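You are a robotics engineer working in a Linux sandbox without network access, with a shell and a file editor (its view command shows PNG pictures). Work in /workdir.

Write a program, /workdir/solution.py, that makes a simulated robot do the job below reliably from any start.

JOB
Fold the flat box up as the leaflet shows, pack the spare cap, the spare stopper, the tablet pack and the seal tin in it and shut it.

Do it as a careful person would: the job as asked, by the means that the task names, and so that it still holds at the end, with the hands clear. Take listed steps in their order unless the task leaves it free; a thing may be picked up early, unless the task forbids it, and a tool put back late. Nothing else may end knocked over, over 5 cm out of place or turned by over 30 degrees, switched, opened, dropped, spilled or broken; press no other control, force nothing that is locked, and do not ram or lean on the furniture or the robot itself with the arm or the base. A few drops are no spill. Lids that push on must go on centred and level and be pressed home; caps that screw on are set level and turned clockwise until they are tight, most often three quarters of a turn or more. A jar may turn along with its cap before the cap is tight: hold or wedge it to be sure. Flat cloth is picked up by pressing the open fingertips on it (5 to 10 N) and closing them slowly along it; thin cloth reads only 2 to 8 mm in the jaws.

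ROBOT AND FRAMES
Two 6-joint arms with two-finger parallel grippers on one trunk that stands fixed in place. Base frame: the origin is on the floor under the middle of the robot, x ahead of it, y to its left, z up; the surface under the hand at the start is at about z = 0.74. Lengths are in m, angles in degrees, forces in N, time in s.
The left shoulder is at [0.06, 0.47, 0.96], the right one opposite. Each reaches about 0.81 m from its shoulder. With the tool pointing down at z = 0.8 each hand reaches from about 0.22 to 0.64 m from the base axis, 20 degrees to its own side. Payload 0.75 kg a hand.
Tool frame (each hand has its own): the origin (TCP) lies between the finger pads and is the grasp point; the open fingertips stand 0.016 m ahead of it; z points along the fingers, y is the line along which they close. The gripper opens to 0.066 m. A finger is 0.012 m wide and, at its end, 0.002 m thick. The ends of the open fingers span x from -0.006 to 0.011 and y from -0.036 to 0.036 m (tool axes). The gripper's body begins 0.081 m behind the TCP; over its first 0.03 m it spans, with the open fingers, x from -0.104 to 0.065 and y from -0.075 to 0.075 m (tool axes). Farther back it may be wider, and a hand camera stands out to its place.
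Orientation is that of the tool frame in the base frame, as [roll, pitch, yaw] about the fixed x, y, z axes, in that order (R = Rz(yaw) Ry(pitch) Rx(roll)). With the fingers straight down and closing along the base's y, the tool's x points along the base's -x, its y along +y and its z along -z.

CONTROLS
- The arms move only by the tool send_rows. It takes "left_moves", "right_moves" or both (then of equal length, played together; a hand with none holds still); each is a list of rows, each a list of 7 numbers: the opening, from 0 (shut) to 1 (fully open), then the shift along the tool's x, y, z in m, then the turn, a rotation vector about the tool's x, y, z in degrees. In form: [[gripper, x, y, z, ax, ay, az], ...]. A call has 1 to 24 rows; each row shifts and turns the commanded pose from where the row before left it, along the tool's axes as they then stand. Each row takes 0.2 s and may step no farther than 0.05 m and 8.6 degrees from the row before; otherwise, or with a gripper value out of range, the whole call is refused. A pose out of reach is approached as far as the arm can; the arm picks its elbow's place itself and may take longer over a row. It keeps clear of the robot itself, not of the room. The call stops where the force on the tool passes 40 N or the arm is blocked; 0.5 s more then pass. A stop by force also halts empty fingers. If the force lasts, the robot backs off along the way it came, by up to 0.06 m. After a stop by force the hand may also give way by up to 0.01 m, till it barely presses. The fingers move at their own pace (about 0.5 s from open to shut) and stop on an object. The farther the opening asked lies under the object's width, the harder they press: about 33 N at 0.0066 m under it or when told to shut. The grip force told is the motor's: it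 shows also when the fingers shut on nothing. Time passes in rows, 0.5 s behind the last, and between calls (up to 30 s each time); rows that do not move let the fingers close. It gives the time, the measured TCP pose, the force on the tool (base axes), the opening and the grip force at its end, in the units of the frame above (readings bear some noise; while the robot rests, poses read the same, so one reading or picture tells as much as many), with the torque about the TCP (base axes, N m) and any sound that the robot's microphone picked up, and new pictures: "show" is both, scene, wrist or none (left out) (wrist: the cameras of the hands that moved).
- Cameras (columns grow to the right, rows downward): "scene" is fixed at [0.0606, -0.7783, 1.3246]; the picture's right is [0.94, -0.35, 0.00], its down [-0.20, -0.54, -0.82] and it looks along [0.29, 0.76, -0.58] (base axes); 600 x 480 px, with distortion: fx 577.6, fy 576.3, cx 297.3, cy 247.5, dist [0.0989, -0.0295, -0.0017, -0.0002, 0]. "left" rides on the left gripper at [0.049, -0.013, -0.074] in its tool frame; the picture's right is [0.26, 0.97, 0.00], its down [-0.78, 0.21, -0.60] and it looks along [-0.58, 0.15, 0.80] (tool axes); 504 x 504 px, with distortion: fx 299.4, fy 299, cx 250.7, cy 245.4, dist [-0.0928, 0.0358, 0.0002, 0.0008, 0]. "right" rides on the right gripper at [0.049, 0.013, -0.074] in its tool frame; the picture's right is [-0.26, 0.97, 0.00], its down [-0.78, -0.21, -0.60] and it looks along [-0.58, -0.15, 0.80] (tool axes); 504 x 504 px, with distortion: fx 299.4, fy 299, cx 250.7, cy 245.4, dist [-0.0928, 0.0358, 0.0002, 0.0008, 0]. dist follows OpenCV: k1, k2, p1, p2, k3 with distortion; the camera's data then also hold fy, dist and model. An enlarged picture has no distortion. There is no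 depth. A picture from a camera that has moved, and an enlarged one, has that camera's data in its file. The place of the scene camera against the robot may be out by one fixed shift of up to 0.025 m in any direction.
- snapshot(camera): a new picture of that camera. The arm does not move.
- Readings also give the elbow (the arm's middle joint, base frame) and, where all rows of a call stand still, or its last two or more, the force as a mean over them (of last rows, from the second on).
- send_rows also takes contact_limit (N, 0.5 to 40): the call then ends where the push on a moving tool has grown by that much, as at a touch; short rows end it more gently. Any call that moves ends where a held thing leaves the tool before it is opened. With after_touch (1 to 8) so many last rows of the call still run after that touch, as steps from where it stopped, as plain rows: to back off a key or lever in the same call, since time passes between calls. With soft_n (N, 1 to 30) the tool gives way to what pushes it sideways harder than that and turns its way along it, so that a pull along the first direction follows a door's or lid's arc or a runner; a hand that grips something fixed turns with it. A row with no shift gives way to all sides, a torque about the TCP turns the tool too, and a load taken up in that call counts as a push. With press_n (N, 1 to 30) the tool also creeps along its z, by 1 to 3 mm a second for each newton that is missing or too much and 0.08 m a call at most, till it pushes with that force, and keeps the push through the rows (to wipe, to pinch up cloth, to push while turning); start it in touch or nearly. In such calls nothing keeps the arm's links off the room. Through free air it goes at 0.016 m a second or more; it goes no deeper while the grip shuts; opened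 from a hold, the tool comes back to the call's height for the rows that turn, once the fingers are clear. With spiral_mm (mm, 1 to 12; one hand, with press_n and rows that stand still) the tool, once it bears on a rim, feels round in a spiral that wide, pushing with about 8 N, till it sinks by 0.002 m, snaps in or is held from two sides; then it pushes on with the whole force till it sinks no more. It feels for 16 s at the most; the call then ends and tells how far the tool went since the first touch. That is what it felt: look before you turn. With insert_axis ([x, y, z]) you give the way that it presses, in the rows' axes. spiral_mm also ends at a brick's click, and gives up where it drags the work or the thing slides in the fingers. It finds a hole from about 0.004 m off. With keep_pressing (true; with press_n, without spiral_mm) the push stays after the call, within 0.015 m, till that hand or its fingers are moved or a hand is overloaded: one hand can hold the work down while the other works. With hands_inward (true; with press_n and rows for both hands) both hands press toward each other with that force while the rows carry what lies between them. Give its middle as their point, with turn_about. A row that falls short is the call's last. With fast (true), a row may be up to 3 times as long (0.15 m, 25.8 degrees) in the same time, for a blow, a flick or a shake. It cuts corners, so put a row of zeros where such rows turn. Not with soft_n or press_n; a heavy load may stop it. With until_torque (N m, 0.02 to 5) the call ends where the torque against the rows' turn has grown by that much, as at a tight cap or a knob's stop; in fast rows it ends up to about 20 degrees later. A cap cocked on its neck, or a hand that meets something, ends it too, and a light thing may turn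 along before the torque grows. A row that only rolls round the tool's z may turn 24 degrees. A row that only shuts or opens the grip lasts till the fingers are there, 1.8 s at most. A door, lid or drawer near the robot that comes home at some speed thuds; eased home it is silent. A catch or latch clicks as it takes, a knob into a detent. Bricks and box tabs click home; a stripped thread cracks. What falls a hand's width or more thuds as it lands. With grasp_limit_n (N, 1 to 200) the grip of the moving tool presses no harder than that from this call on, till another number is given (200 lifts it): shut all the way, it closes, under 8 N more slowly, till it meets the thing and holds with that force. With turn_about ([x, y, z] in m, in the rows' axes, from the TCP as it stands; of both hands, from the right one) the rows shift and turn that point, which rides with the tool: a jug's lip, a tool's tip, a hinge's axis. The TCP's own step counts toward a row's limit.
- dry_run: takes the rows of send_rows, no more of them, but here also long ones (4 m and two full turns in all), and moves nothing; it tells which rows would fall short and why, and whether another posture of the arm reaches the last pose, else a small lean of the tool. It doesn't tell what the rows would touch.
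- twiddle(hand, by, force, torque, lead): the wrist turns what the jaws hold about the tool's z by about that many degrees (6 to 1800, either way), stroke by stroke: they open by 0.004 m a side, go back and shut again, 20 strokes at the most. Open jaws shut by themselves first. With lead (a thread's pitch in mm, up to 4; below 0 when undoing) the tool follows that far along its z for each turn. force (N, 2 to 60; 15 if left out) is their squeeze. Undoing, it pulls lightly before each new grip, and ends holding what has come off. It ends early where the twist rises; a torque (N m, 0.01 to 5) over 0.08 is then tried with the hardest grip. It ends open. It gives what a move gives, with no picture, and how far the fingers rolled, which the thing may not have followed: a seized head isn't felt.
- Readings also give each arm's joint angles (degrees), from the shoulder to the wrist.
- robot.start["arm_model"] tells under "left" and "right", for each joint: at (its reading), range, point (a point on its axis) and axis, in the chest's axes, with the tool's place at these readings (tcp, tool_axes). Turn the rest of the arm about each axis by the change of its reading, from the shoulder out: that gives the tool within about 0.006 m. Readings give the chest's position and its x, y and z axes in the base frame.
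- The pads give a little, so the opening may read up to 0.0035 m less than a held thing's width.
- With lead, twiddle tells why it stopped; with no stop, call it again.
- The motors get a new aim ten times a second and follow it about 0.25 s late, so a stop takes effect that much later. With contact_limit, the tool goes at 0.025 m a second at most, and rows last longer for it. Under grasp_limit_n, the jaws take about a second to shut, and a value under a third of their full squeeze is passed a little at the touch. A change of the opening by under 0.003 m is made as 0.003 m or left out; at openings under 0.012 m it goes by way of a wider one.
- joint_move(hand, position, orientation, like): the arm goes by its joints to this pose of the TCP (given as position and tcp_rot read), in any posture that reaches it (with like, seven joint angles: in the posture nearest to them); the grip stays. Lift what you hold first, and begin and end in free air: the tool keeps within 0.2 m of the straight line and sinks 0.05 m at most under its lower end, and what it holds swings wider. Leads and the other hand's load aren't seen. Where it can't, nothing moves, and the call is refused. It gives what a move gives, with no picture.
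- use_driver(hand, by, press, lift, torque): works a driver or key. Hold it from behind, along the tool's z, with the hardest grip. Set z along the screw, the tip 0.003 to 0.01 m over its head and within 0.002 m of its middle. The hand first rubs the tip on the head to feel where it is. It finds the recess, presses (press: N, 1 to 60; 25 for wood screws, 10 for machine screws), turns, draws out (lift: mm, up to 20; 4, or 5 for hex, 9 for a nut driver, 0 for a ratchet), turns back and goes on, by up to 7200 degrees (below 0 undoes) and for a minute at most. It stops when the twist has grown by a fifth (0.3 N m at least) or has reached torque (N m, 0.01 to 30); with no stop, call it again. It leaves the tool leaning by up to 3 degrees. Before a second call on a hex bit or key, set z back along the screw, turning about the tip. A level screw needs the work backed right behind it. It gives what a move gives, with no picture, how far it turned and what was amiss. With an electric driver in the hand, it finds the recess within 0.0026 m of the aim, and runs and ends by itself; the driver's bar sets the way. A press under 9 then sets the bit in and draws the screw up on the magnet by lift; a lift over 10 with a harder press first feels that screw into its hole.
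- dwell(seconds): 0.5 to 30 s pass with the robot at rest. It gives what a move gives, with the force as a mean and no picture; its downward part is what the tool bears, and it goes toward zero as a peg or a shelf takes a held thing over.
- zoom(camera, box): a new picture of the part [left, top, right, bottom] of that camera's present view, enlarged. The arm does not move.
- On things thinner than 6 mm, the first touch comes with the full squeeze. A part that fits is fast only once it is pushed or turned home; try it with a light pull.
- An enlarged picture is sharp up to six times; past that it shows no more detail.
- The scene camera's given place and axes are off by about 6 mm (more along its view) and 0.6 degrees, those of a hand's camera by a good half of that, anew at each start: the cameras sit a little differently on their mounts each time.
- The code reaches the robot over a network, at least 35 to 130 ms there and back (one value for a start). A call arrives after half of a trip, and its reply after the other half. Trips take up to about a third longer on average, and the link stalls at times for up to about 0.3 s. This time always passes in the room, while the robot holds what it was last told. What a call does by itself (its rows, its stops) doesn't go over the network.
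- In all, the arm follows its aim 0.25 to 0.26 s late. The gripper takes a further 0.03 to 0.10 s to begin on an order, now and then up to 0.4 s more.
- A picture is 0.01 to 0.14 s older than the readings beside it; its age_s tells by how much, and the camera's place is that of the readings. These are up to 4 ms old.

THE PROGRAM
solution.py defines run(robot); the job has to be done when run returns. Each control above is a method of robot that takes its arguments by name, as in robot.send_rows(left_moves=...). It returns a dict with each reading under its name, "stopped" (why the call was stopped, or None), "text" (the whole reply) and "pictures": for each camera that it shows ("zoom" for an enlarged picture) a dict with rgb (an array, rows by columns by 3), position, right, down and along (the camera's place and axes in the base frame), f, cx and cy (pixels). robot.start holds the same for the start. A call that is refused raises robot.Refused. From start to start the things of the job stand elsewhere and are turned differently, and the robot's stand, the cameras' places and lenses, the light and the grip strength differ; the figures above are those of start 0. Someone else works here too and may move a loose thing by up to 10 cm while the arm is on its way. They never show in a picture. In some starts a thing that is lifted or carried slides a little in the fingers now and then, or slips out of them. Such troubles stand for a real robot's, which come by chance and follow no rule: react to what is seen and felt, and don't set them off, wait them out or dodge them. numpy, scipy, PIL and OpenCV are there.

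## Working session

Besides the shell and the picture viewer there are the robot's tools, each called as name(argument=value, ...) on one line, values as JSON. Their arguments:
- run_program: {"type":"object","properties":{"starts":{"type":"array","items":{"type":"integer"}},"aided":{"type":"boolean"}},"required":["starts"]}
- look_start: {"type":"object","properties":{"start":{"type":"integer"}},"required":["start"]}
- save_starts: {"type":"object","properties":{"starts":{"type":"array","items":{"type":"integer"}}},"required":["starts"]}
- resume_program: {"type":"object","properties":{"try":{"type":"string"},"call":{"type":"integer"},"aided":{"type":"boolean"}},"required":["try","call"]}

Start 0 reads:
clock: 0.0
left_position: [0.3383, 0.0996, 1.0297]
left_tcp_rot: [179.3, -0.6, 179.7]
left_contact_force: [-1.3, -0.3, -0.2]
left_wrist_torque: [-0.04, -0.03, 0.0]
left_width: 0.0659
left_finger_force: 0.0
left_joint angles: [53.1, 21.9, 0.0, 65.6, 0.0, 93.5, 52.8]
left_elbow: [0.1602, 0.3372, 1.216]
right_position: [0.3226, -0.1432, 1.0131]
right_tcp_rot: [-179.3, -0.5, -179.8]
right_contact_force: [0.2, 0.6, 0.2]
right_wrist_torque: [-0.02, 0.04, 0.01]
right_width: 0.0659
right_finger_force: 0.1
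right_joint angles: [51.2, 12.6, 0.0, 82.6, 0.0, 85.7, 51.0]
right_elbow: [0.137, -0.3738, 1.2399]
chest position: [-0.0001, -0.0003, 0.9601]
chest axes: [[1.0, 0.0, 0.0], [0.0, 1.0, 0.0], [0.0, 0.0, 1.0]]
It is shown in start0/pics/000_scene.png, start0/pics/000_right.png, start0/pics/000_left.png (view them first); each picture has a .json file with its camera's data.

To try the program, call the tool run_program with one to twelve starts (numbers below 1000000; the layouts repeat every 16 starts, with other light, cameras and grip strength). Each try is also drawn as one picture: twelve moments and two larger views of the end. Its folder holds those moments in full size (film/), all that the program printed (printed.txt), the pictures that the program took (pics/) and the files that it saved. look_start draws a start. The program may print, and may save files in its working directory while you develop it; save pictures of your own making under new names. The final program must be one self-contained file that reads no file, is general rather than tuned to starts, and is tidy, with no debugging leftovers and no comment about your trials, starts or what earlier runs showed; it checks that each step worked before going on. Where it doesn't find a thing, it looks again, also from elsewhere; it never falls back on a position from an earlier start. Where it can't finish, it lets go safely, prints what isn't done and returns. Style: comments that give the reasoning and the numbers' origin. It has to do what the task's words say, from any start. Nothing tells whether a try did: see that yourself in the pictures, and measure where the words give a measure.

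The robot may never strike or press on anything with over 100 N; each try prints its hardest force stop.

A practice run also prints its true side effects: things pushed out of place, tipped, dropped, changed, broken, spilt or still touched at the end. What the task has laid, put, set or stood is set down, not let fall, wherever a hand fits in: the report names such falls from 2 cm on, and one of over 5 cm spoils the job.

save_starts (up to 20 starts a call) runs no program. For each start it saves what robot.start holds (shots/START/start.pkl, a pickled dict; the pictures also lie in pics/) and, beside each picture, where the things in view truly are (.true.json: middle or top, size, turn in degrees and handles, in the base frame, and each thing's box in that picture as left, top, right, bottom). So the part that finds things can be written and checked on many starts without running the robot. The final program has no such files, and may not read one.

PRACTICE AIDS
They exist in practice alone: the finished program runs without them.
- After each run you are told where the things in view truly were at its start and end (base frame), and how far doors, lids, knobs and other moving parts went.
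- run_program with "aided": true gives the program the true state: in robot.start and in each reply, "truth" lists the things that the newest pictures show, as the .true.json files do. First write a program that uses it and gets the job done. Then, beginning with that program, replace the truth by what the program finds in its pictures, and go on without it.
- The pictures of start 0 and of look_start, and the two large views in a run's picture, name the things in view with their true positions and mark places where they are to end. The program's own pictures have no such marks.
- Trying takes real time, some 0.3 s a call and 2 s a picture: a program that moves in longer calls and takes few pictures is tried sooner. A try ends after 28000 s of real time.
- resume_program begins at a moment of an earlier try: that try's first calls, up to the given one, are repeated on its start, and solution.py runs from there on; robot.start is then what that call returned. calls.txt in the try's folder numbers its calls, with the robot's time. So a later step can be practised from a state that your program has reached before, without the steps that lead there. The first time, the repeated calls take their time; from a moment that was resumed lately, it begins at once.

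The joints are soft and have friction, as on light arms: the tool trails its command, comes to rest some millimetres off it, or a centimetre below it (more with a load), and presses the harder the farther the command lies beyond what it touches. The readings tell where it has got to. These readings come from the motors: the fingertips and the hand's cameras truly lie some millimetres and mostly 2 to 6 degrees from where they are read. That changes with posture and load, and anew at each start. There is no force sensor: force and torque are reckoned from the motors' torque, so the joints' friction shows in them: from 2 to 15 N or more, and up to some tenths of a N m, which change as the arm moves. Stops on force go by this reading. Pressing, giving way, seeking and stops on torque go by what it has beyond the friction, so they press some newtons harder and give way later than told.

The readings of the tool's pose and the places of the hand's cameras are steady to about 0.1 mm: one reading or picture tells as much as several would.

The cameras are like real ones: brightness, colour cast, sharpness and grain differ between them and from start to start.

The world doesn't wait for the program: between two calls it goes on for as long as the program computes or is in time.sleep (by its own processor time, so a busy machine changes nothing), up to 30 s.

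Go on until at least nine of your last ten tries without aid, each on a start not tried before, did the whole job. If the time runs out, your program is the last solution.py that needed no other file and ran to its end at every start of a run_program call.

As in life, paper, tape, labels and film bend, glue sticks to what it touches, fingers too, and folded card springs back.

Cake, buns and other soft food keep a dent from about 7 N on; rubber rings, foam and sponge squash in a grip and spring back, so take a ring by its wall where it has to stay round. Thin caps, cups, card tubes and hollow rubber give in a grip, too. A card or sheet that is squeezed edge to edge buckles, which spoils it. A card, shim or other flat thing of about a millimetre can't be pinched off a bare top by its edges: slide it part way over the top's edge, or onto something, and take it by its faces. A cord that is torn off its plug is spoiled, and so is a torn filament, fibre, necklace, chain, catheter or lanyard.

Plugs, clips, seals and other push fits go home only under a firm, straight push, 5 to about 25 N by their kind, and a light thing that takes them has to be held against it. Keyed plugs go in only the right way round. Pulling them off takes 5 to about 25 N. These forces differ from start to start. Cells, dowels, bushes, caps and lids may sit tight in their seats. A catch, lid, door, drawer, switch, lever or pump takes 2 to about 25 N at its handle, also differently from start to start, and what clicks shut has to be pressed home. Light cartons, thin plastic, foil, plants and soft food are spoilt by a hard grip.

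```bash
cd /workdir && ls -laR . | head -50 && cat start0/pics/*.json && nproc && free -g && python3 -c "import cv2, scipy, numpy; print(cv2.__version__, scipy.__version__, numpy.__version__)"
```

```text
.:
total 16
drwxr-xr-x  4 agent agent 4096 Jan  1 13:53 .
drwxr-xr-x 22 root  root  4096 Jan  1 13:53 ..
drwxr-xr-x  2 agent agent 4096 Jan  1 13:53 pics
drwxr-xr-x  3 agent agent 4096 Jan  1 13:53 start0

./pics:
total 8
drwxr-xr-x 2 agent agent 4096 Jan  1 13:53 .
drwxr-xr-x 4 agent agent 4096 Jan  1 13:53 ..

./start0:
total 12
drwxr-xr-x 3 agent agent 4096 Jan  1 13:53 .
drwxr-xr-x 4 agent agent 4096 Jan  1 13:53 ..
drwxr-xr-x 2 agent agent 4096 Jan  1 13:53 pics

./start0/pics:
total 1056
drwxr-xr-x 2 agent agent   4096 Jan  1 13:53 .
drwxr-xr-x 3 agent agent   4096 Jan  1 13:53 ..
-rw-r--r-- 1 agent agent    274 Jan  1  1970 000_left.json
-rw-r--r-- 1 agent agent 363222 Jan  1  1970 000_left.png
-rw-r--r-- 1 agent agent    278 Jan  1  1970 000_right.json
-rw-r--r-- 1 agent agent 347116 Jan  1  1970 000_right.png
-rw-r--r-- 1 agent agent    277 Jan  1  1970 000_scene.json
-rw-r--r-- 1 agent agent 344207 Jan  1  1970 000_scene.png
{"position": [0.2897, 0.0853, 1.1045], "right": [-0.2535, 0.9672, 0.016], "down": [0.7821, 0.1952, 0.5918], "along": [0.5691, 0.1625, -0.806], "f": 299.4, "cx": 250.7, "cy": 245.4, "fy": 299.0, "dist": [-0.0928, 0.0358, 0.0002, 0.0008, 0], "model": "radial", "age_s": 0.045}{"position": [0.2754, -0.1298, 1.0875], "right": [0.2497, 0.9682, -0.0132], "down": [0.7821, -0.1937, 0.5923], "along": [0.571, -0.1582, -0.8056], "f": 299.4, "cx": 250.7, "cy": 245.4, "fy": 299.0, "dist": [-0.0928, 0.0358, 0.0002, 0.0008, 0], "model": "radial", "age_s": 0.044}{"position": [0.0606, -0.7783, 1.3246], "right": [0.9358, -0.3525, 0.0], "down": [-0.2038, -0.5409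, -0.816], "along": [0.2877, 0.7636, -0.578], "f": 577.6, "cx": 297.3, "cy": 247.5, "fy": 576.3, "dist": [0.0989, -0.0295, -0.0017, -0.0002, 0], "model": "radial", "age_s": 0.122}2
               total        used        free      shared  buff/cache   available
Mem:               3           0           3           0           0           3
Swap:              0           0           0
4.12.0 1.16.1 2.3.5
```

View /workdir/start0/pics/000_scene.png

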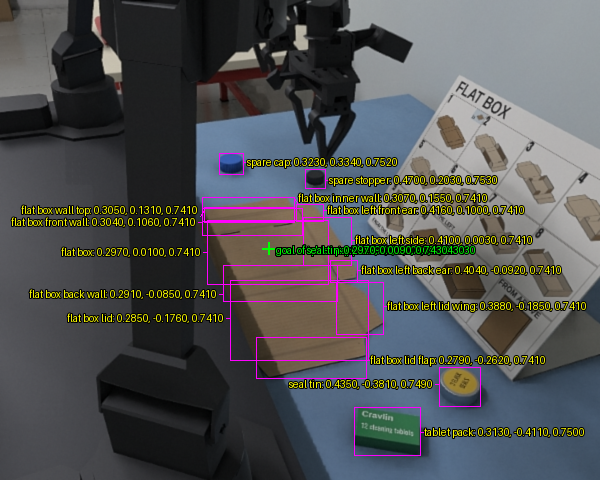

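View /workdir/start0/pics/000_right.png

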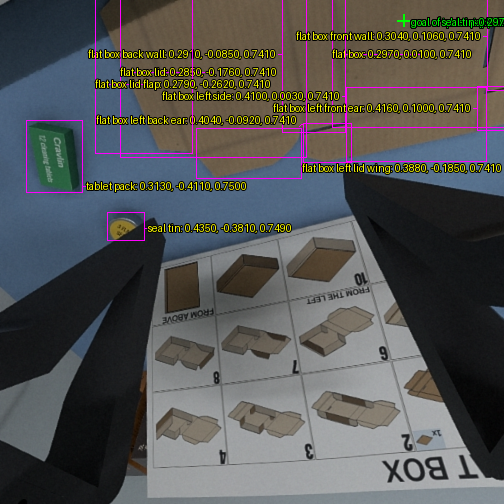

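View /workdir/start0/pics/000_left.png

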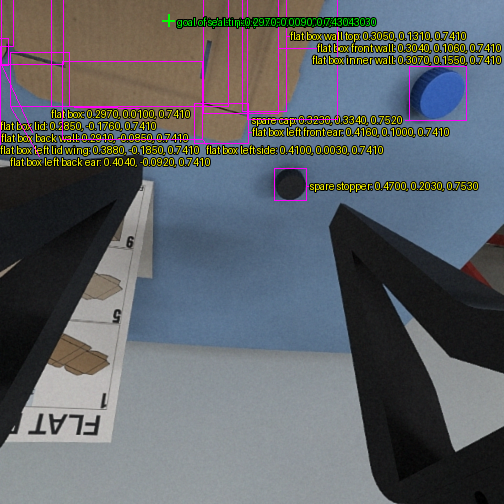

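save_starts(starts=[0,1,2,3,4,5,6,7,8,9,10,11,12,13,14,15])

```text
shots/0: start.pkl, pics/000_scene.true.json, pics/000_right.true.json, pics/000_left.true.json
shots/1: start.pkl, pics/000_scene.true.json, pics/000_right.true.json, pics/000_left.true.json
shots/2: start.pkl, pics/000_scene.true.json, pics/000_right.true.json, pics/000_left.true.json
shots/3: start.pkl, pics/000_scene.true.json, pics/000_right.true.json, pics/000_left.true.json
shots/4: start.pkl, pics/000_scene.true.json, pics/000_right.true.json, pics/000_left.true.json
shots/5: start.pkl, pics/000_scene.true.json, pics/000_right.true.json, pics/000_left.true.json
shots/6: start.pkl, pics/000_scene.true.json, pics/000_right.true.json, pics/000_left.true.json
shots/7: start.pkl, pics/000_scene.true.json, pics/000_right.true.json, pics/000_left.true.json
shots/8: start.pkl, pics/000_scene.true.json, pics/000_right.true.json, pics/000_left.true.json
shots/9: start.pkl, pics/000_scene.true.json, pics/000_right.true.json, pics/000_left.true.json
shots/10: start.pkl, pics/000_scene.true.json, pics/000_right.true.json, pics/000_left.true.json
shots/11: start.pkl, pics/000_scene.true.json, pics/000_right.true.json, pics/000_left.true.json
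shots/12: start.pkl, pics/000_scene.true.json, pics/000_right.true.json, pics/000_left.true.json
shots/13: start.pkl, pics/000_scene.true.json, pics/000_right.true.json, pics/000_left.true.json
shots/14: start.pkl, pics/000_scene.true.json, pics/000_right.true.json, pics/000_left.true.json
shots/15: start.pkl, pics/000_scene.true.json, pics/000_right.true.json, pics/000_left.true.json
```

```bash
cd /workdir && ls -R shots | head -30; cat shots/0/*.true.json | head -c 9000
```

```text
shots:
0
1
10
11
12
13
14
15
2
3
4
5
6
7
8
9

shots/0:
pics
start.pkl

shots/0/pics:
000_left.json
000_left.png
000_left.true.json
000_right.json
000_right.png
000_right.true.json
000_scene.jsoncat: 'shots/0/*.true.json': No such file or directory
```

```bash
cd /workdir && cat shots/0/pics/000_scene.true.json; echo; python3 -c "
import pickle
s=pickle.load(open('shots/0/start.pkl','rb'))
for k,v in s.items():
    if k=='pictures':
        for c,p in v.items(): print(c,{a:(b if a!='rgb' else b.shape) for a,b in p.items()})
    else: print(k,':',v)
"
python3 -c "
import cv2,numpy as np
ims=[cv2.imread(f'shots/{i}/pics/000_scene.png') for i in range(16)]
print([i.shape for i in ims])
for j in range(4):
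    a=ims[4*j:4*j+4]
    cv2.imwrite(f'/tmp/m{j}.png',np.vstack([np.hstack(a[:2]),np.hstack(a[2:])]))
"
```

```text
{"time_s": 0.0, "things": [{"name": "flat box", "centre": [0.297, 0.01, 0.741], "size": [0.183, 0.148, 0.003], "yaw": 176.0, "tilt": 0, "foot_top_z": [0.74, 0.743], "box": [207, 220, 328, 284]}, {"name": "spare cap", "centre": [0.323, 0.334, 0.752], "size": [0.05, 0.05, 0.024], "yaw": 43.0, "tilt": 0, "foot_top_z": [0.74, 0.764], "box": [219, 153, 243, 174]}, {"name": "flat box inside", "top": [0.297, 0.009, 0.743], "size": [0.156, 0.111], "yaw": 176.0}, {"name": "spare stopper", "centre": [0.47, 0.203, 0.753], "size": [0.039, 0.039, 0.026], "yaw": -141.0, "tilt": 0, "foot_top_z": [0.74, 0.766], "box": [305, 169, 325, 188]}, {"name": "tablet pack", "centre": [0.313, -0.411, 0.75], "size": [0.075, 0.042, 0.02], "yaw": -31.0, "tilt": 0, "foot_top_z": [0.74, 0.76], "box": [354, 407, 420, 455]}, {"name": "seal tin", "centre": [0.435, -0.381, 0.749], "size": [0.05, 0.05, 0.019], "yaw": 35.0, "tilt": 0, "foot_top_z": [0.74, 0.759], "box": [439, 367, 480, 406]}, {"name": "flat box lid", "centre": [0.285, -0.176, 0.741], "moves": "turns", "axis": [-1.0, 0.07, 0.0], "pivot": [0.29, -0.107, 0.741], "now": 0.0, "shut_open": [90.0, 0.0], "box": [230, 280, 368, 360]}, {"name": "flat box back wall", "centre": [0.291, -0.085, 0.741], "moves": "turns", "axis": [-1.0, 0.07, 0.0], "pivot": [0.292, -0.064, 0.741], "now": -0.0, "shut_open": [90.0, 0.0], "box": [223, 265, 337, 301]}, {"name": "flat box left lid wing", "centre": [0.388, -0.185, 0.741], "handles": [[0.398, -0.195, 0.741]], "moves": "turns", "axis": [-0.07, -1.0, 0.0], "pivot": [0.372, -0.181, 0.741], "now": 0.0, "shut_open": [90.0, 0.0], "box": [336, 282, 383, 334]}, {"name": "flat box front wall", "centre": [0.304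, 0.106, 0.741], "moves": "turns", "axis": [1.0, -0.07, 0.0], "pivot": [0.302, 0.084, 0.741], "now": -0.0, "shut_open": [90.0, 0.0], "box": [202, 208, 302, 235]}, {"name": "flat box left back ear", "centre": [0.404, -0.092, 0.741], "handles": [[0.394, -0.11, 0.741]], "moves": "turns", "axis": [-1.0, 0.07, 0.0], "pivot": [0.406, -0.068, 0.741], "now": 0.0, "shut_open": [90.0, 0.0], "box": [330, 260, 357, 282]}, {"name": "flat box wall top", "centre": [0.305, 0.131, 0.741], "moves": "turns", "axis": [1.0, -0.07, 0.0], "pivot": [0.305, 0.127, 0.741], "now": -0.0, "shut_open": [90.0, 0.0], "box": [204, 207, 294, 222]}, {"name": "flat box inner wall", "centre": [0.307, 0.155, 0.741], "handles": [[0.308, 0.168, 0.741]], "moves": "turns", "axis": [1.0, -0.07, 0.0], "pivot": [0.305, 0.134, 0.741], "now": 0.0, "shut_open": [90.0, 0.0], "box": [202, 197, 294, 221]}, {"name": "flat box left front ear", "centre": [0.416, 0.1, 0.741], "handles": [[0.409, 0.122, 0.741]], "moves": "turns", "axis": [1.0, -0.07, 0.0], "pivot": [0.415, 0.073, 0.741], "now": -0.0, "shut_open": [90.0, 0.0], "box": [296, 204, 323, 221]}, {"name": "flat box lid flap", "centre": [0.279, -0.262, 0.741], "handles": [[0.279, -0.271, 0.741]], "moves": "turns", "axis": [-1.0, 0.07, 0.0], "pivot": [0.281, -0.244, 0.741], "now": 0.0, "shut_open": [90.0, 0.0], "box": [256, 337, 366, 378]}, {"name": "flat box left side", "centre": [0.41, 0.003, 0.741], "moves": "turns", "axis": [-0.07, -1.0, 0.0], "pivot": [0.389, 0.004, 0.741], "now": 0.0, "shut_open": [90.0, 0.0], "box": [303, 217, 351, 265]}]}
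stopped : None
text : clock: 0.0
left_position: [0.3383, 0.0996, 1.0297]
left_tcp_rot: [179.3, -0.6, 179.7]
left_contact_force: [-1.3, -0.3, -0.2]
left_wrist_torque: [-0.04, -0.03, 0.0]
left_width: 0.0659
left_finger_force: 0.0
left_joint angles: [53.1, 21.9, 0.0, 65.6, 0.0, 93.5, 52.8]
left_elbow: [0.1602, 0.3372, 1.216]
right_position: [0.3226, -0.1432, 1.0131]
right_tcp_rot: [-179.3, -0.5, -179.8]
right_contact_force: [0.2, 0.6, 0.2]
right_wrist_torque: [-0.02, 0.04, 0.01]
right_width: 0.0659
right_finger_force: 0.1
right_joint angles: [51.2, 12.6, 0.0, 82.6, 0.0, 85.7, 51.0]
right_elbow: [0.137, -0.3738, 1.2399]
chest position: [-0.0001, -0.0003, 0.9601]
chest axes: [[1.0, 0.0, 0.0], [0.0, 1.0, 0.0], [0.0, 0.0, 1.0]]
clock : 0.0
left_position : [0.3383, 0.0996, 1.0297]
left_tcp_rot : [179.3, -0.6, 179.7]
left_contact_force : [-1.3, -0.3, -0.2]
left_wrist_torque : [-0.04, -0.03, 0.0]
left_width : 0.0659
left_finger_force : 0.0
left_joint angles : [53.1, 21.9, 0.0, 65.6, 0.0, 93.5, 52.8]
left_elbow : [0.1602, 0.3372, 1.216]
right_position : [0.3226, -0.1432, 1.0131]
right_tcp_rot : [-179.3, -0.5, -179.8]
right_contact_force : [0.2, 0.6, 0.2]
right_wrist_torque : [-0.02, 0.04, 0.01]
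right_width : 0.0659
right_finger_force : 0.1
right_joint angles : [51.2, 12.6, 0.0, 82.6, 0.0, 85.7, 51.0]
right_elbow : [0.137, -0.3738, 1.2399]
chest position : [-0.0001, -0.0003, 0.9601]
chest axes : [[1.0, 0.0, 0.0], [0.0, 1.0, 0.0], [0.0, 0.0, 1.0]]
scene {'position': array([ 0.0606, -0.7783,  1.3246]), 'right': array([ 0.9358, -0.3525,  0.    ]), 'down': array([-0.2038, -0.5409, -0.816 ]), 'along': array([ 0.2877,  0.7636, -0.578 ]), 'f': 577.6, 'cx': 297.3, 'cy': 247.5, 'fy': 576.3, 'dist': array([ 0.0989, -0.0295, -0.0017, -0.0002,  0.    ]), 'model': 'radial', 'age_s': 0.122, 'rgb': (480, 600, 3)}
right {'position': array([ 0.2754, -0.1298,  1.0875]), 'right': array([ 0.2497,  0.9682, -0.0132]), 'down': array([ 0.7821, -0.1937,  0.5923]), 'along': array([ 0.571 , -0.1582, -0.8056]), 'f': 299.4, 'cx': 250.7, 'cy': 245.4, 'fy': 299.0, 'dist': array([-0.0928,  0.0358,  0.0002,  0.0008,  0.    ]), 'model': 'radial', 'age_s': 0.044, 'rgb': (504, 504, 3)}
left {'position': array([0.2897, 0.0853, 1.1045]), 'right': array([-0.2535,  0.9672,  0.016 ]), 'down': array([0.7821, 0.1952, 0.5918]), 'along': array([ 0.5691,  0.1625, -0.806 ]), 'f': 299.4, 'cx': 250.7, 'cy': 245.4, 'fy': 299.0, 'dist': array([-0.0928,  0.0358,  0.0002,  0.0008,  0.    ]), 'model': 'radial', 'age_s': 0.045, 'rgb': (504, 504, 3)}
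arm_model : {'left': {'at': [53.07, 21.86, 0.0, 65.63, 0.05, 93.49, 52.76], 'range': [[-175.0, 175.0], [-104.0, 70.0], [0.0, 0.0], [2.0, 178.0], [-175.0, 175.0], [-105.0, 126.0], [-175.0, 175.0]], 'point': [[0.06, 0.47, -0.0481], [0.06, 0.47, 0.0], [0.06, 0.47, 0.0], [0.1603, 0.3365, 0.2563], [0.2804, 0.1768, 0.265], [0.3404, 0.097, 0.2694], [0.3393, 0.0983, 0.1647]], 'axis': [[0.0, 0.0, -1.0], [0.7993, 0.6009, 0.0], [0.0, 0.0, 0.0], [0.7993, 0.6009, 0.0], [-0.6003, 0.7986, -0.0439], [0.7994, 0.6008, -0.0008], [0.0108, -0.013, 0.9999]], 'slides': [False, False, False, False, False, False, False], 'tcp': [0.3383, 0.0996, 0.0697], 'tool_axes': [[-0.9999, 0.0046, 0.0101], [0.0048, 0.9999, 0.013], [-0.01, 0.013, -0.9999]]}, 'right': {'at': [51.23, 12.56, 0.0, 82.64, 0.02, 85.66, 50.95], 'range': [[-175.0, 175.0], [-104.0, 70.0], [0.0, 0.0], [2.0, 178.0], [-175.0, 175.0], [-105.0, 126.0], [-175.0, 175.0]], 'point': [[0.06, -0.47, -0.048], [0.06, -0.47, 0.0], [0.06, -0.47, 0.0], [0.1373, -0.3738, 0.2799], [0.262, -0.2185, 0.2617], [0.3243, -0.1409, 0.2526], [0.3233, -0.1421, 0.1479]], 'axis': [[0.0, 0.0, 1.0], [-0.7797, 0.6262, 0.0], [0.0, 0.0, 0.0], [-0.7797, 0.6262, 0.0], [0.6236, 0.7765, -0.0907], [-0.7797, 0.6262, 0.0004], [-0.0098, -0.0116, -0.9999]], 'slides': [False, False, False, False, False, False, False], 'tcp': [0.3225, -0.1432, 0.0529], 'tool_axes': [[-1.0, -0.004, 0.0091], [-0.0041, 0.9999, -0.0116], [-0.009, -0.0116, -0.9999]]}}
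[(480, 600, 3), (480, 600, 3), (480, 600, 3), (480, 600, 3), (480, 600, 3), (480, 600, 3), (480, 600, 3), (480, 600, 3), (480, 600, 3), (480, 600, 3), (480, 600, 3), (480, 600, 3), (480, 600, 3), (480, 600, 3), (480, 600, 3), (480, 600, 3)]
```

View /tmp/m0.png

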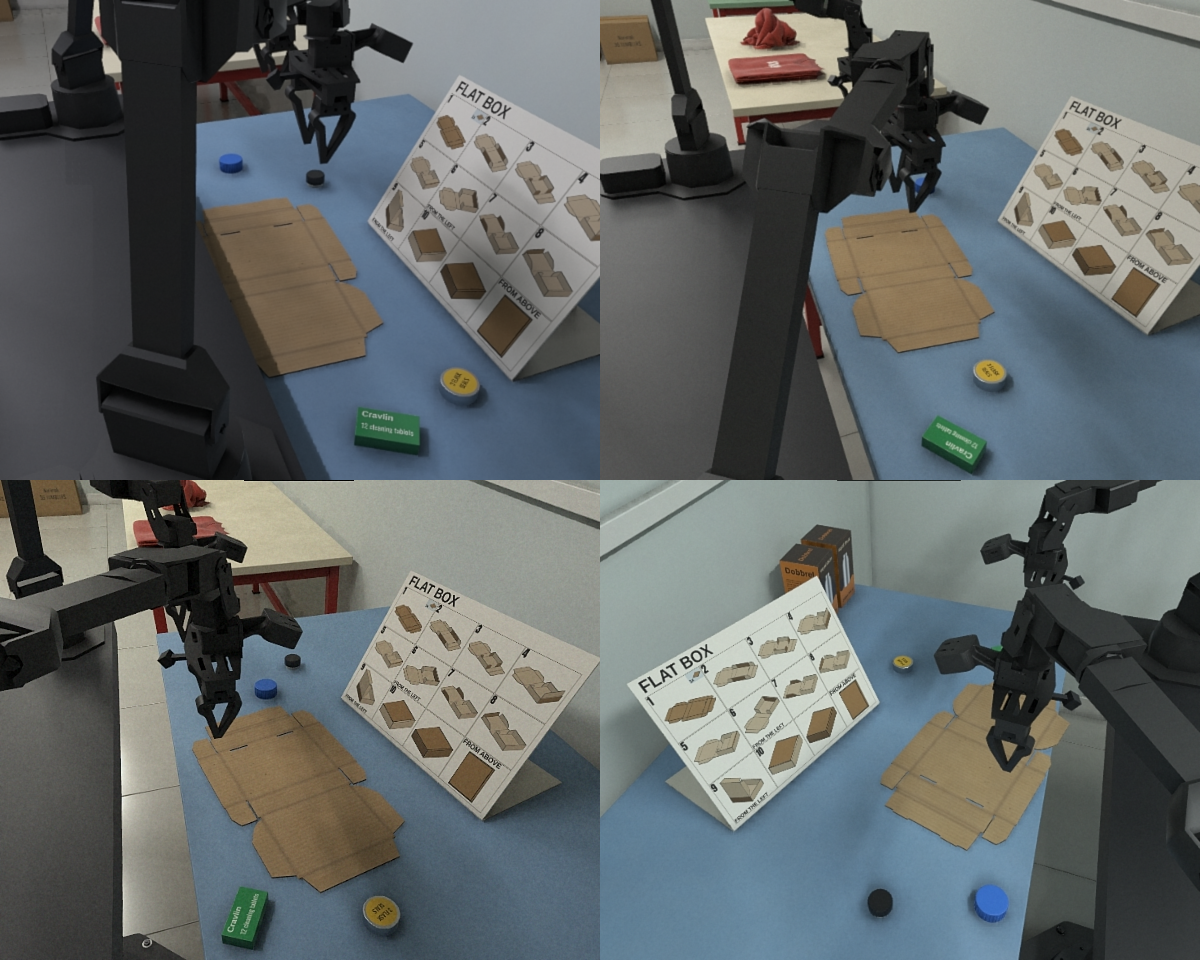

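View /tmp/m1.png

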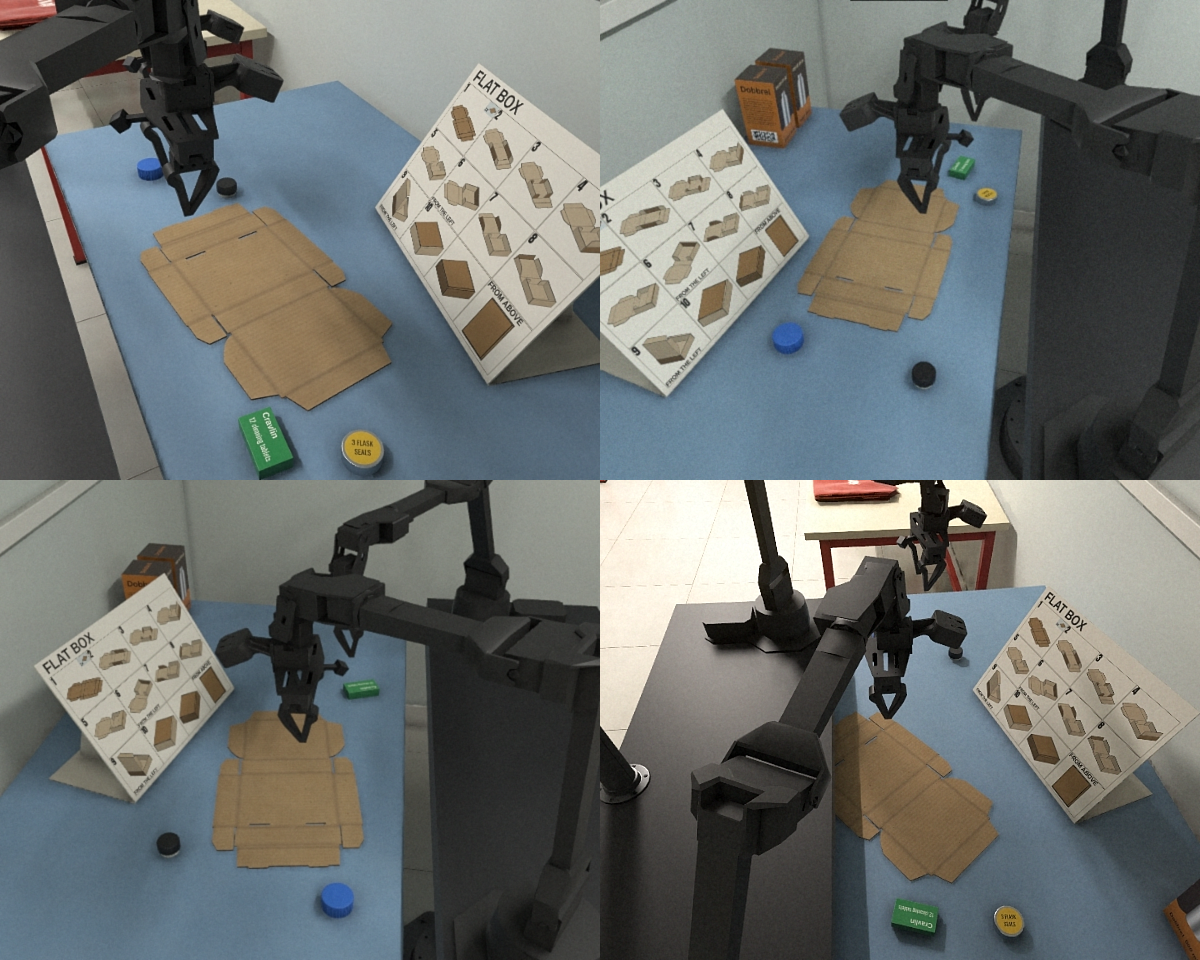

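View /tmp/m2.png

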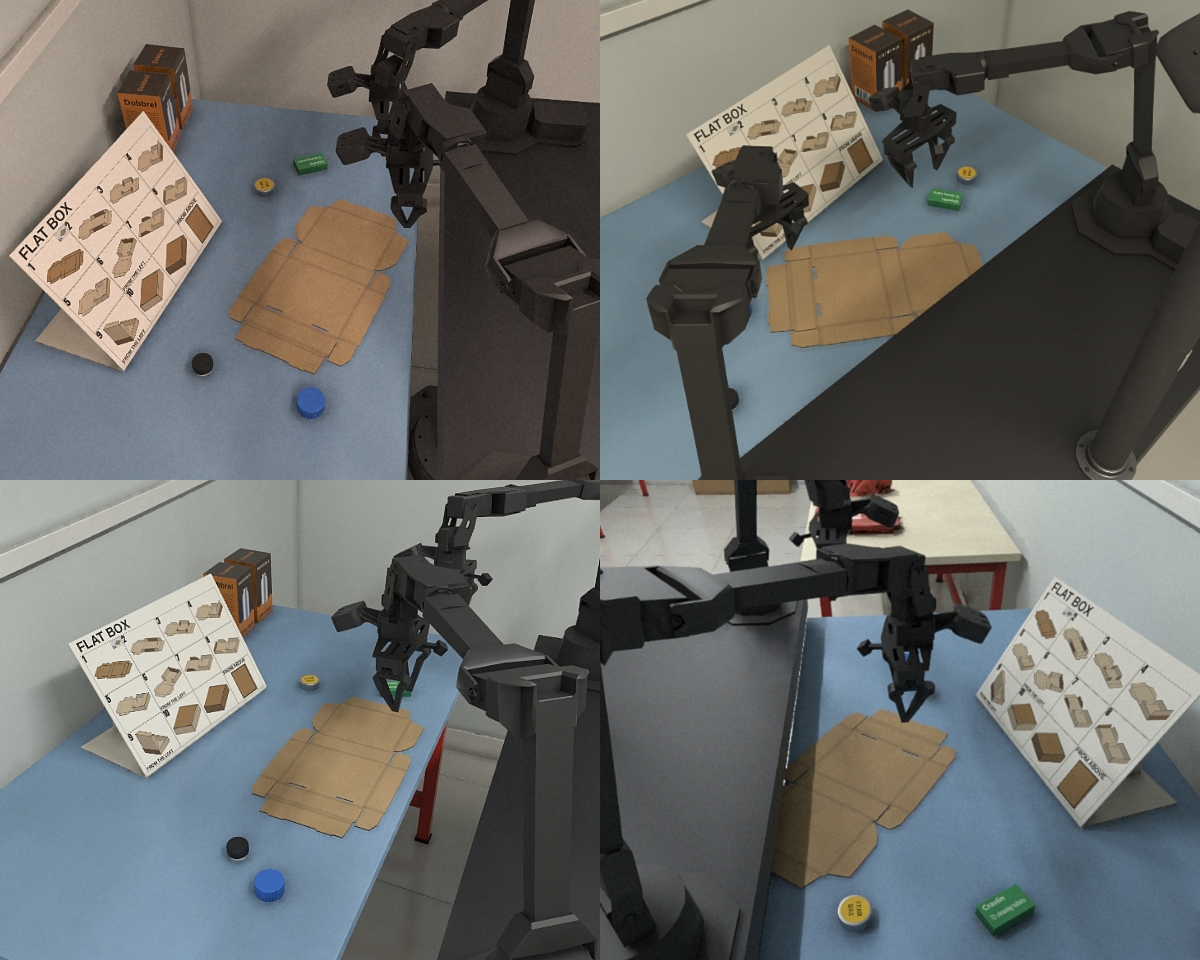

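View /tmp/m3.png

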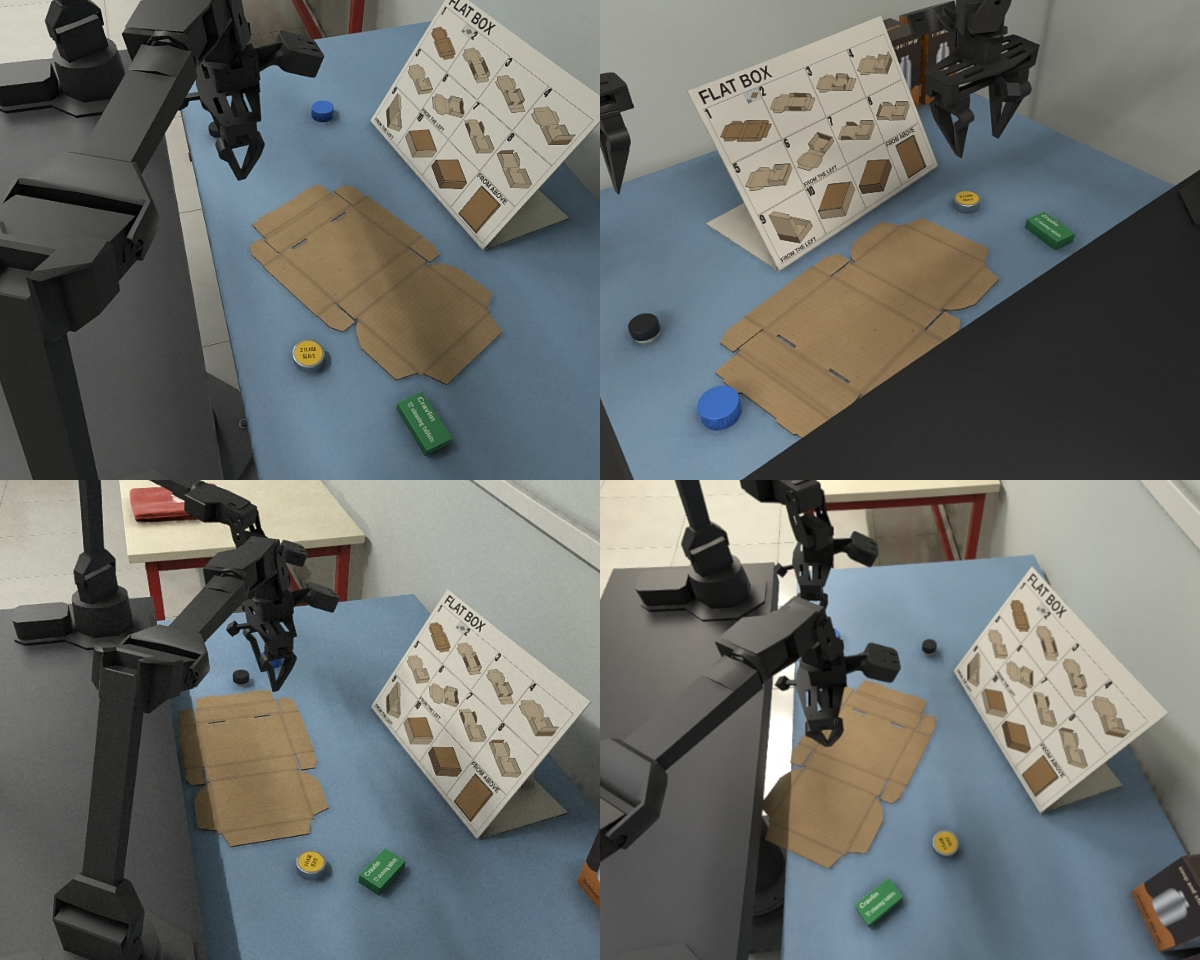

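```bash
cd /workdir && python3 -c "
import json,pickle
for i in range(16):
    T={}
    for c in ['scene','left','right']:
        for t in json.load(open(f'shots/{i}/pics/000_{c}.true.json'))['things']: T[t['name']]=t
    s=pickle.load(open(f'shots/{i}/start.pkl','rb'))
    print(i,'cam',s['pictures']['scene']['position'],'L',s['left_position'],'R',s['right_position'],s['chest position'])
    for n,t in T.items():
        if 'size' in t and n!='flat box inside': print('    ',n,t.get('centre',t.get('top')),t['size'],t['yaw'])
"
```

```text
0 cam [ 0.0606 -0.7783  1.3246] L [0.3383, 0.0996, 1.0297] R [0.3226, -0.1432, 1.0131] [-0.0001, -0.0003, 0.9601]
     flat box [0.297, 0.01, 0.741] [0.183, 0.148, 0.003] 176.0
     spare cap [0.323, 0.334, 0.752] [0.05, 0.05, 0.024] 43.0
     spare stopper [0.47, 0.203, 0.753] [0.039, 0.039, 0.026] -141.0
     tablet pack [0.313, -0.411, 0.75] [0.075, 0.042, 0.02] -31.0
     seal tin [0.435, -0.381, 0.749] [0.05, 0.05, 0.019] 35.0
1 cam [ 0.1271 -0.7017  1.3408] L [0.3901, 0.3606, 0.9776] R [0.3498, -0.0407, 1.0008] [-0.0, 0.0, 0.9602]
     flat box [0.41, 0.183, 0.741] [0.183, 0.148, 0.003] 176.0
     spare cap [0.572, 0.425, 0.752] [0.05, 0.05, 0.024] 29.0
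     spare stopper [0.286, 0.437, 0.753] [0.039, 0.039, 0.026] -102.0
     tablet pack [0.328, -0.292, 0.75] [0.075, 0.042, 0.02] 127.0
     seal tin [0.43, -0.199, 0.749] [0.05, 0.05, 0.019] -83.0
2 cam [ 0.27   -0.6922  1.3782] L [0.3257, 0.1369, 0.9977] R [0.336, -0.1047, 0.9756] [-0.0001, -0.0001, 0.9599]
     flat box [0.455, 0.042, 0.741] [0.183, 0.148, 0.003] -169.0
     spare cap [0.489, 0.28, 0.752] [0.05, 0.05, 0.024] -178.0
     spare stopper [0.581, 0.38, 0.753] [0.039, 0.039, 0.026] -18.0
     tablet pack [0.332, -0.269, 0.75] [0.075, 0.042, 0.02] 61.0
     seal tin [0.508, -0.318, 0.749] [0.05, 0.05, 0.019] -157.0
3 cam [0.3422 0.5627 1.4994] L [0.3414, 0.0881, 1.0237] R [0.358, -0.269, 0.9942] [-0.0001, -0.0, 0.96]
     flat box [0.422, -0.094, 0.741] [0.183, 0.148, 0.003] 165.0
     spare cap [0.324, 0.174, 0.752] [0.05, 0.05, 0.024] -91.0
     spare stopper [0.487, 0.231, 0.753] [0.039, 0.039, 0.026] -48.0
     tablet pack [0.417, -0.468, 0.75] [0.075, 0.042, 0.02] -54.0
     seal tin [0.646, -0.362, 0.749] [0.05, 0.05, 0.019] -36.0
4 cam [ 0.1863 -0.6937  1.3613] L [0.3949, 0.13, 0.9709] R [0.3283, -0.1287, 1.0064] [0.0001, -0.0001, 0.96]
     flat box [0.441, 0.005, 0.741] [0.183, 0.148, 0.003] -173.0
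     spare cap [0.39, 0.353, 0.752] [0.05, 0.05, 0.024] 129.0
     spare stopper [0.501, 0.221, 0.753] [0.039, 0.039, 0.026] 144.0
     tablet pack [0.339, -0.312, 0.75] [0.075, 0.042, 0.02] -94.0
     seal tin [0.435, -0.375, 0.749] [0.05, 0.05, 0.019] -31.0
5 cam [0.2697 0.7919 1.4377] L [0.3675, 0.1984, 1.0189] R [0.3331, -0.1158, 1.01] [-0.0001, 0.0001, 0.96]
     flat box [0.476, 0.079, 0.741] [0.183, 0.148, 0.003] 177.0
     spare cap [0.576, 0.312, 0.752] [0.05, 0.05, 0.024] -142.0
     spare stopper [0.334, 0.334, 0.753] [0.039, 0.039, 0.026] -81.0
     tablet pack [0.359, -0.299, 0.75] [0.075, 0.042, 0.02] -102.0
     seal tin [0.286, -0.188, 0.749] [0.05, 0.05, 0.019] 53.0
6 cam [0.3023 1.0118 1.5657] L [0.3951, 0.2586, 1.0284] R [0.3431, -0.0793, 0.9747] [0.0, -0.0001, 0.96]
     flat box [0.438, 0.118, 0.741] [0.183, 0.148, 0.003] -170.0
     spare cap [0.323, 0.348, 0.752] [0.05, 0.05, 0.024] -53.0
     spare stopper [0.619, 0.274, 0.753] [0.039, 0.039, 0.026] 70.0
     tablet pack [0.324, -0.269, 0.75] [0.075, 0.042, 0.02] 22.0
     seal tin [0.45, -0.348, 0.749] [0.05, 0.05, 0.019] -159.0
7 cam [ 0.2586 -0.5577  1.5442] L [0.3992, 0.3282, 1.0482] R [0.2854, -0.0375, 1.0616] [0.0001, 0.0001, 0.96]
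     flat box [0.262, 0.054, 0.741] [0.183, 0.148, 0.003] -142.0
     spare cap [0.294, 0.502, 0.752] [0.05, 0.05, 0.024] -33.0
     spare stopper [0.512, 0.422, 0.753] [0.039, 0.039, 0.026] -165.0
     tablet pack [0.311, -0.273, 0.75] [0.075, 0.042, 0.02] 162.0
     seal tin [0.468, -0.297, 0.749] [0.05, 0.05, 0.019] -6.0
8 cam [0.3229 0.8574 1.7829] L [0.2768, 0.0829, 1.065] R [0.3223, -0.1437, 1.0239] [-0.0, 0.0, 0.9601]
     flat box [0.428, 0.036, 0.741] [0.183, 0.148, 0.003] 162.0
     spare cap [0.396, 0.285, 0.752] [0.05, 0.05, 0.024] 46.0
     spare stopper [0.605, 0.239, 0.753] [0.039, 0.039, 0.026] -156.0
     tablet pack [0.49, -0.366, 0.75] [0.075, 0.042, 0.02] 28.0
     seal tin [0.586, -0.264, 0.749] [0.05, 0.05, 0.019] -66.0
9 cam [-0.3079  0.5441  1.7731] L [0.3793, 0.1736, 0.9703] R [0.326, -0.1337, 0.9983] [0.0002, -0.0, 0.9601]
     flat box [0.377, 0.015, 0.741] [0.183, 0.148, 0.003] 146.0
     spare cap [0.48, 0.215, 0.752] [0.05, 0.05, 0.024] -104.0
     spare stopper [0.323, 0.345, 0.753] [0.039, 0.039, 0.026] -115.0
     tablet pack [0.417, -0.319, 0.75] [0.075, 0.042, 0.02] 32.0
     seal tin [0.44, -0.419, 0.749] [0.05, 0.05, 0.019] 129.0
10 cam [0.1331 0.9914 1.5795] L [0.3351, 0.1094, 1.0364] R [0.3215, -0.1471, 1.0432] [0.0002, 0.0, 0.9599]
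     flat box [0.482, 0.003, 0.741] [0.183, 0.148, 0.003] 179.0
     spare cap [0.469, 0.332, 0.752] [0.05, 0.05, 0.024] -46.0
     spare stopper [0.555, 0.281, 0.753] [0.039, 0.039, 0.026] -69.0
     tablet pack [0.461, -0.352, 0.75] [0.075, 0.042, 0.02] -155.0
     seal tin [0.664, -0.297, 0.749] [0.05, 0.05, 0.019] -140.0
11 cam [ 0.325  -0.8279  1.4223] L [0.2842, 0.0511, 1.0673] R [0.391, -0.2083, 0.9949] [0.0, 0.0, 0.9599]
     flat box [0.335, -0.06, 0.741] [0.183, 0.148, 0.003] 144.0
     spare cap [0.437, 0.304, 0.752] [0.05, 0.05, 0.024] -21.0
     spare stopper [0.473, 0.177, 0.753] [0.039, 0.039, 0.026] 8.0
     tablet pack [0.52, -0.399, 0.75] [0.075, 0.042, 0.02] 26.0
     seal tin [0.303, -0.39, 0.749] [0.05, 0.05, 0.019] -85.0
12 cam [ 0.2111 -0.645   1.5149] L [0.2671, 0.1098, 1.0701] R [0.2749, -0.0884, 1.0601] [0.0001, -0.0003, 0.9598]
     flat box [0.457, -0.029, 0.741] [0.183, 0.148, 0.003] -153.0
     spare cap [0.534, 0.375, 0.752] [0.05, 0.05, 0.024] -80.0
     spare stopper [0.29, 0.368, 0.753] [0.039, 0.039, 0.026] 57.0
     tablet pack [0.464, -0.368, 0.75] [0.075, 0.042, 0.02] -80.0
     seal tin [0.334, -0.224, 0.749] [0.05, 0.05, 0.019] -11.0
13 cam [-0.1625  0.4697  1.402 ] L [0.449, 0.3556, 1.0386] R [0.2802, -0.066, 1.0289] [0.0002, -0.0001, 0.9599]
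     flat box [0.341, 0.115, 0.741] [0.183, 0.148, 0.003] -168.0
     spare cap [0.33, 0.317, 0.752] [0.05, 0.05, 0.024] -31.0
     spare stopper [0.517, 0.333, 0.753] [0.039, 0.039, 0.026] 110.0
     tablet pack [0.292, -0.293, 0.75] [0.075, 0.042, 0.02] 172.0
     seal tin [0.445, -0.245, 0.749] [0.05, 0.05, 0.019] -119.0
14 cam [ 0.166  -0.9577  1.5876] L [0.3639, 0.2034, 0.9783] R [0.3406, -0.0888, 1.0282] [0.0, -0.0002, 0.9601]
     flat box [0.32, 0.095, 0.741] [0.183, 0.148, 0.003] 179.0
     spare cap [0.437, 0.374, 0.752] [0.05, 0.05, 0.024] -96.0
     spare stopper [0.349, 0.306, 0.753] [0.039, 0.039, 0.026] 18.0
     tablet pack [0.481, -0.312, 0.75] [0.075, 0.042, 0.02] 36.0
     seal tin [0.369, -0.273, 0.749] [0.05, 0.05, 0.019] 58.0
15 cam [ 0.4165 -0.5386  1.5564] L [0.3186, 0.1513, 1.028] R [0.3334, -0.114, 1.0167] [-0.0, -0.0, 0.96]
     flat box [0.387, 0.037, 0.741] [0.183, 0.148, 0.003] 149.0
     spare cap [0.317, 0.375, 0.752] [0.05, 0.05, 0.024] 177.0
     spare stopper [0.575, 0.308, 0.753] [0.039, 0.039, 0.026] 76.0
     tablet pack [0.389, -0.321, 0.75] [0.075, 0.042, 0.02] 32.0
     seal tin [0.525, -0.23, 0.749] [0.05, 0.05, 0.019] 106.0
```

```bash
cd /workdir && cat > solution.py <<'EOF'
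import numpy as np, cv2
def run(robot):
    def z(name,cam,box):
        r=robot.zoom(camera=cam,box=box)
        p=r['pictures']['zoom']
        print(name,{k:(v if k!='rgb' else v.shape) for k,v in p.items()})
        cv2.imwrite(name+'.png',p['rgb'][...,::-1])
    z('leaf','scene',[80,10,345,275])
    z('l1','scene',[105,60,225,180])
    z('l2','scene',[190,30,310,150])
    z('l3','scene',[125,130,245,250])
    z('l4','scene',[215,90,335,210])
    z('blank','scene',[100,180,420,450])
    print(robot.start.get('truth'))
    print([a for a in dir(robot) if not a.startswith('_')])
EOF
```

```text
(no output)
```

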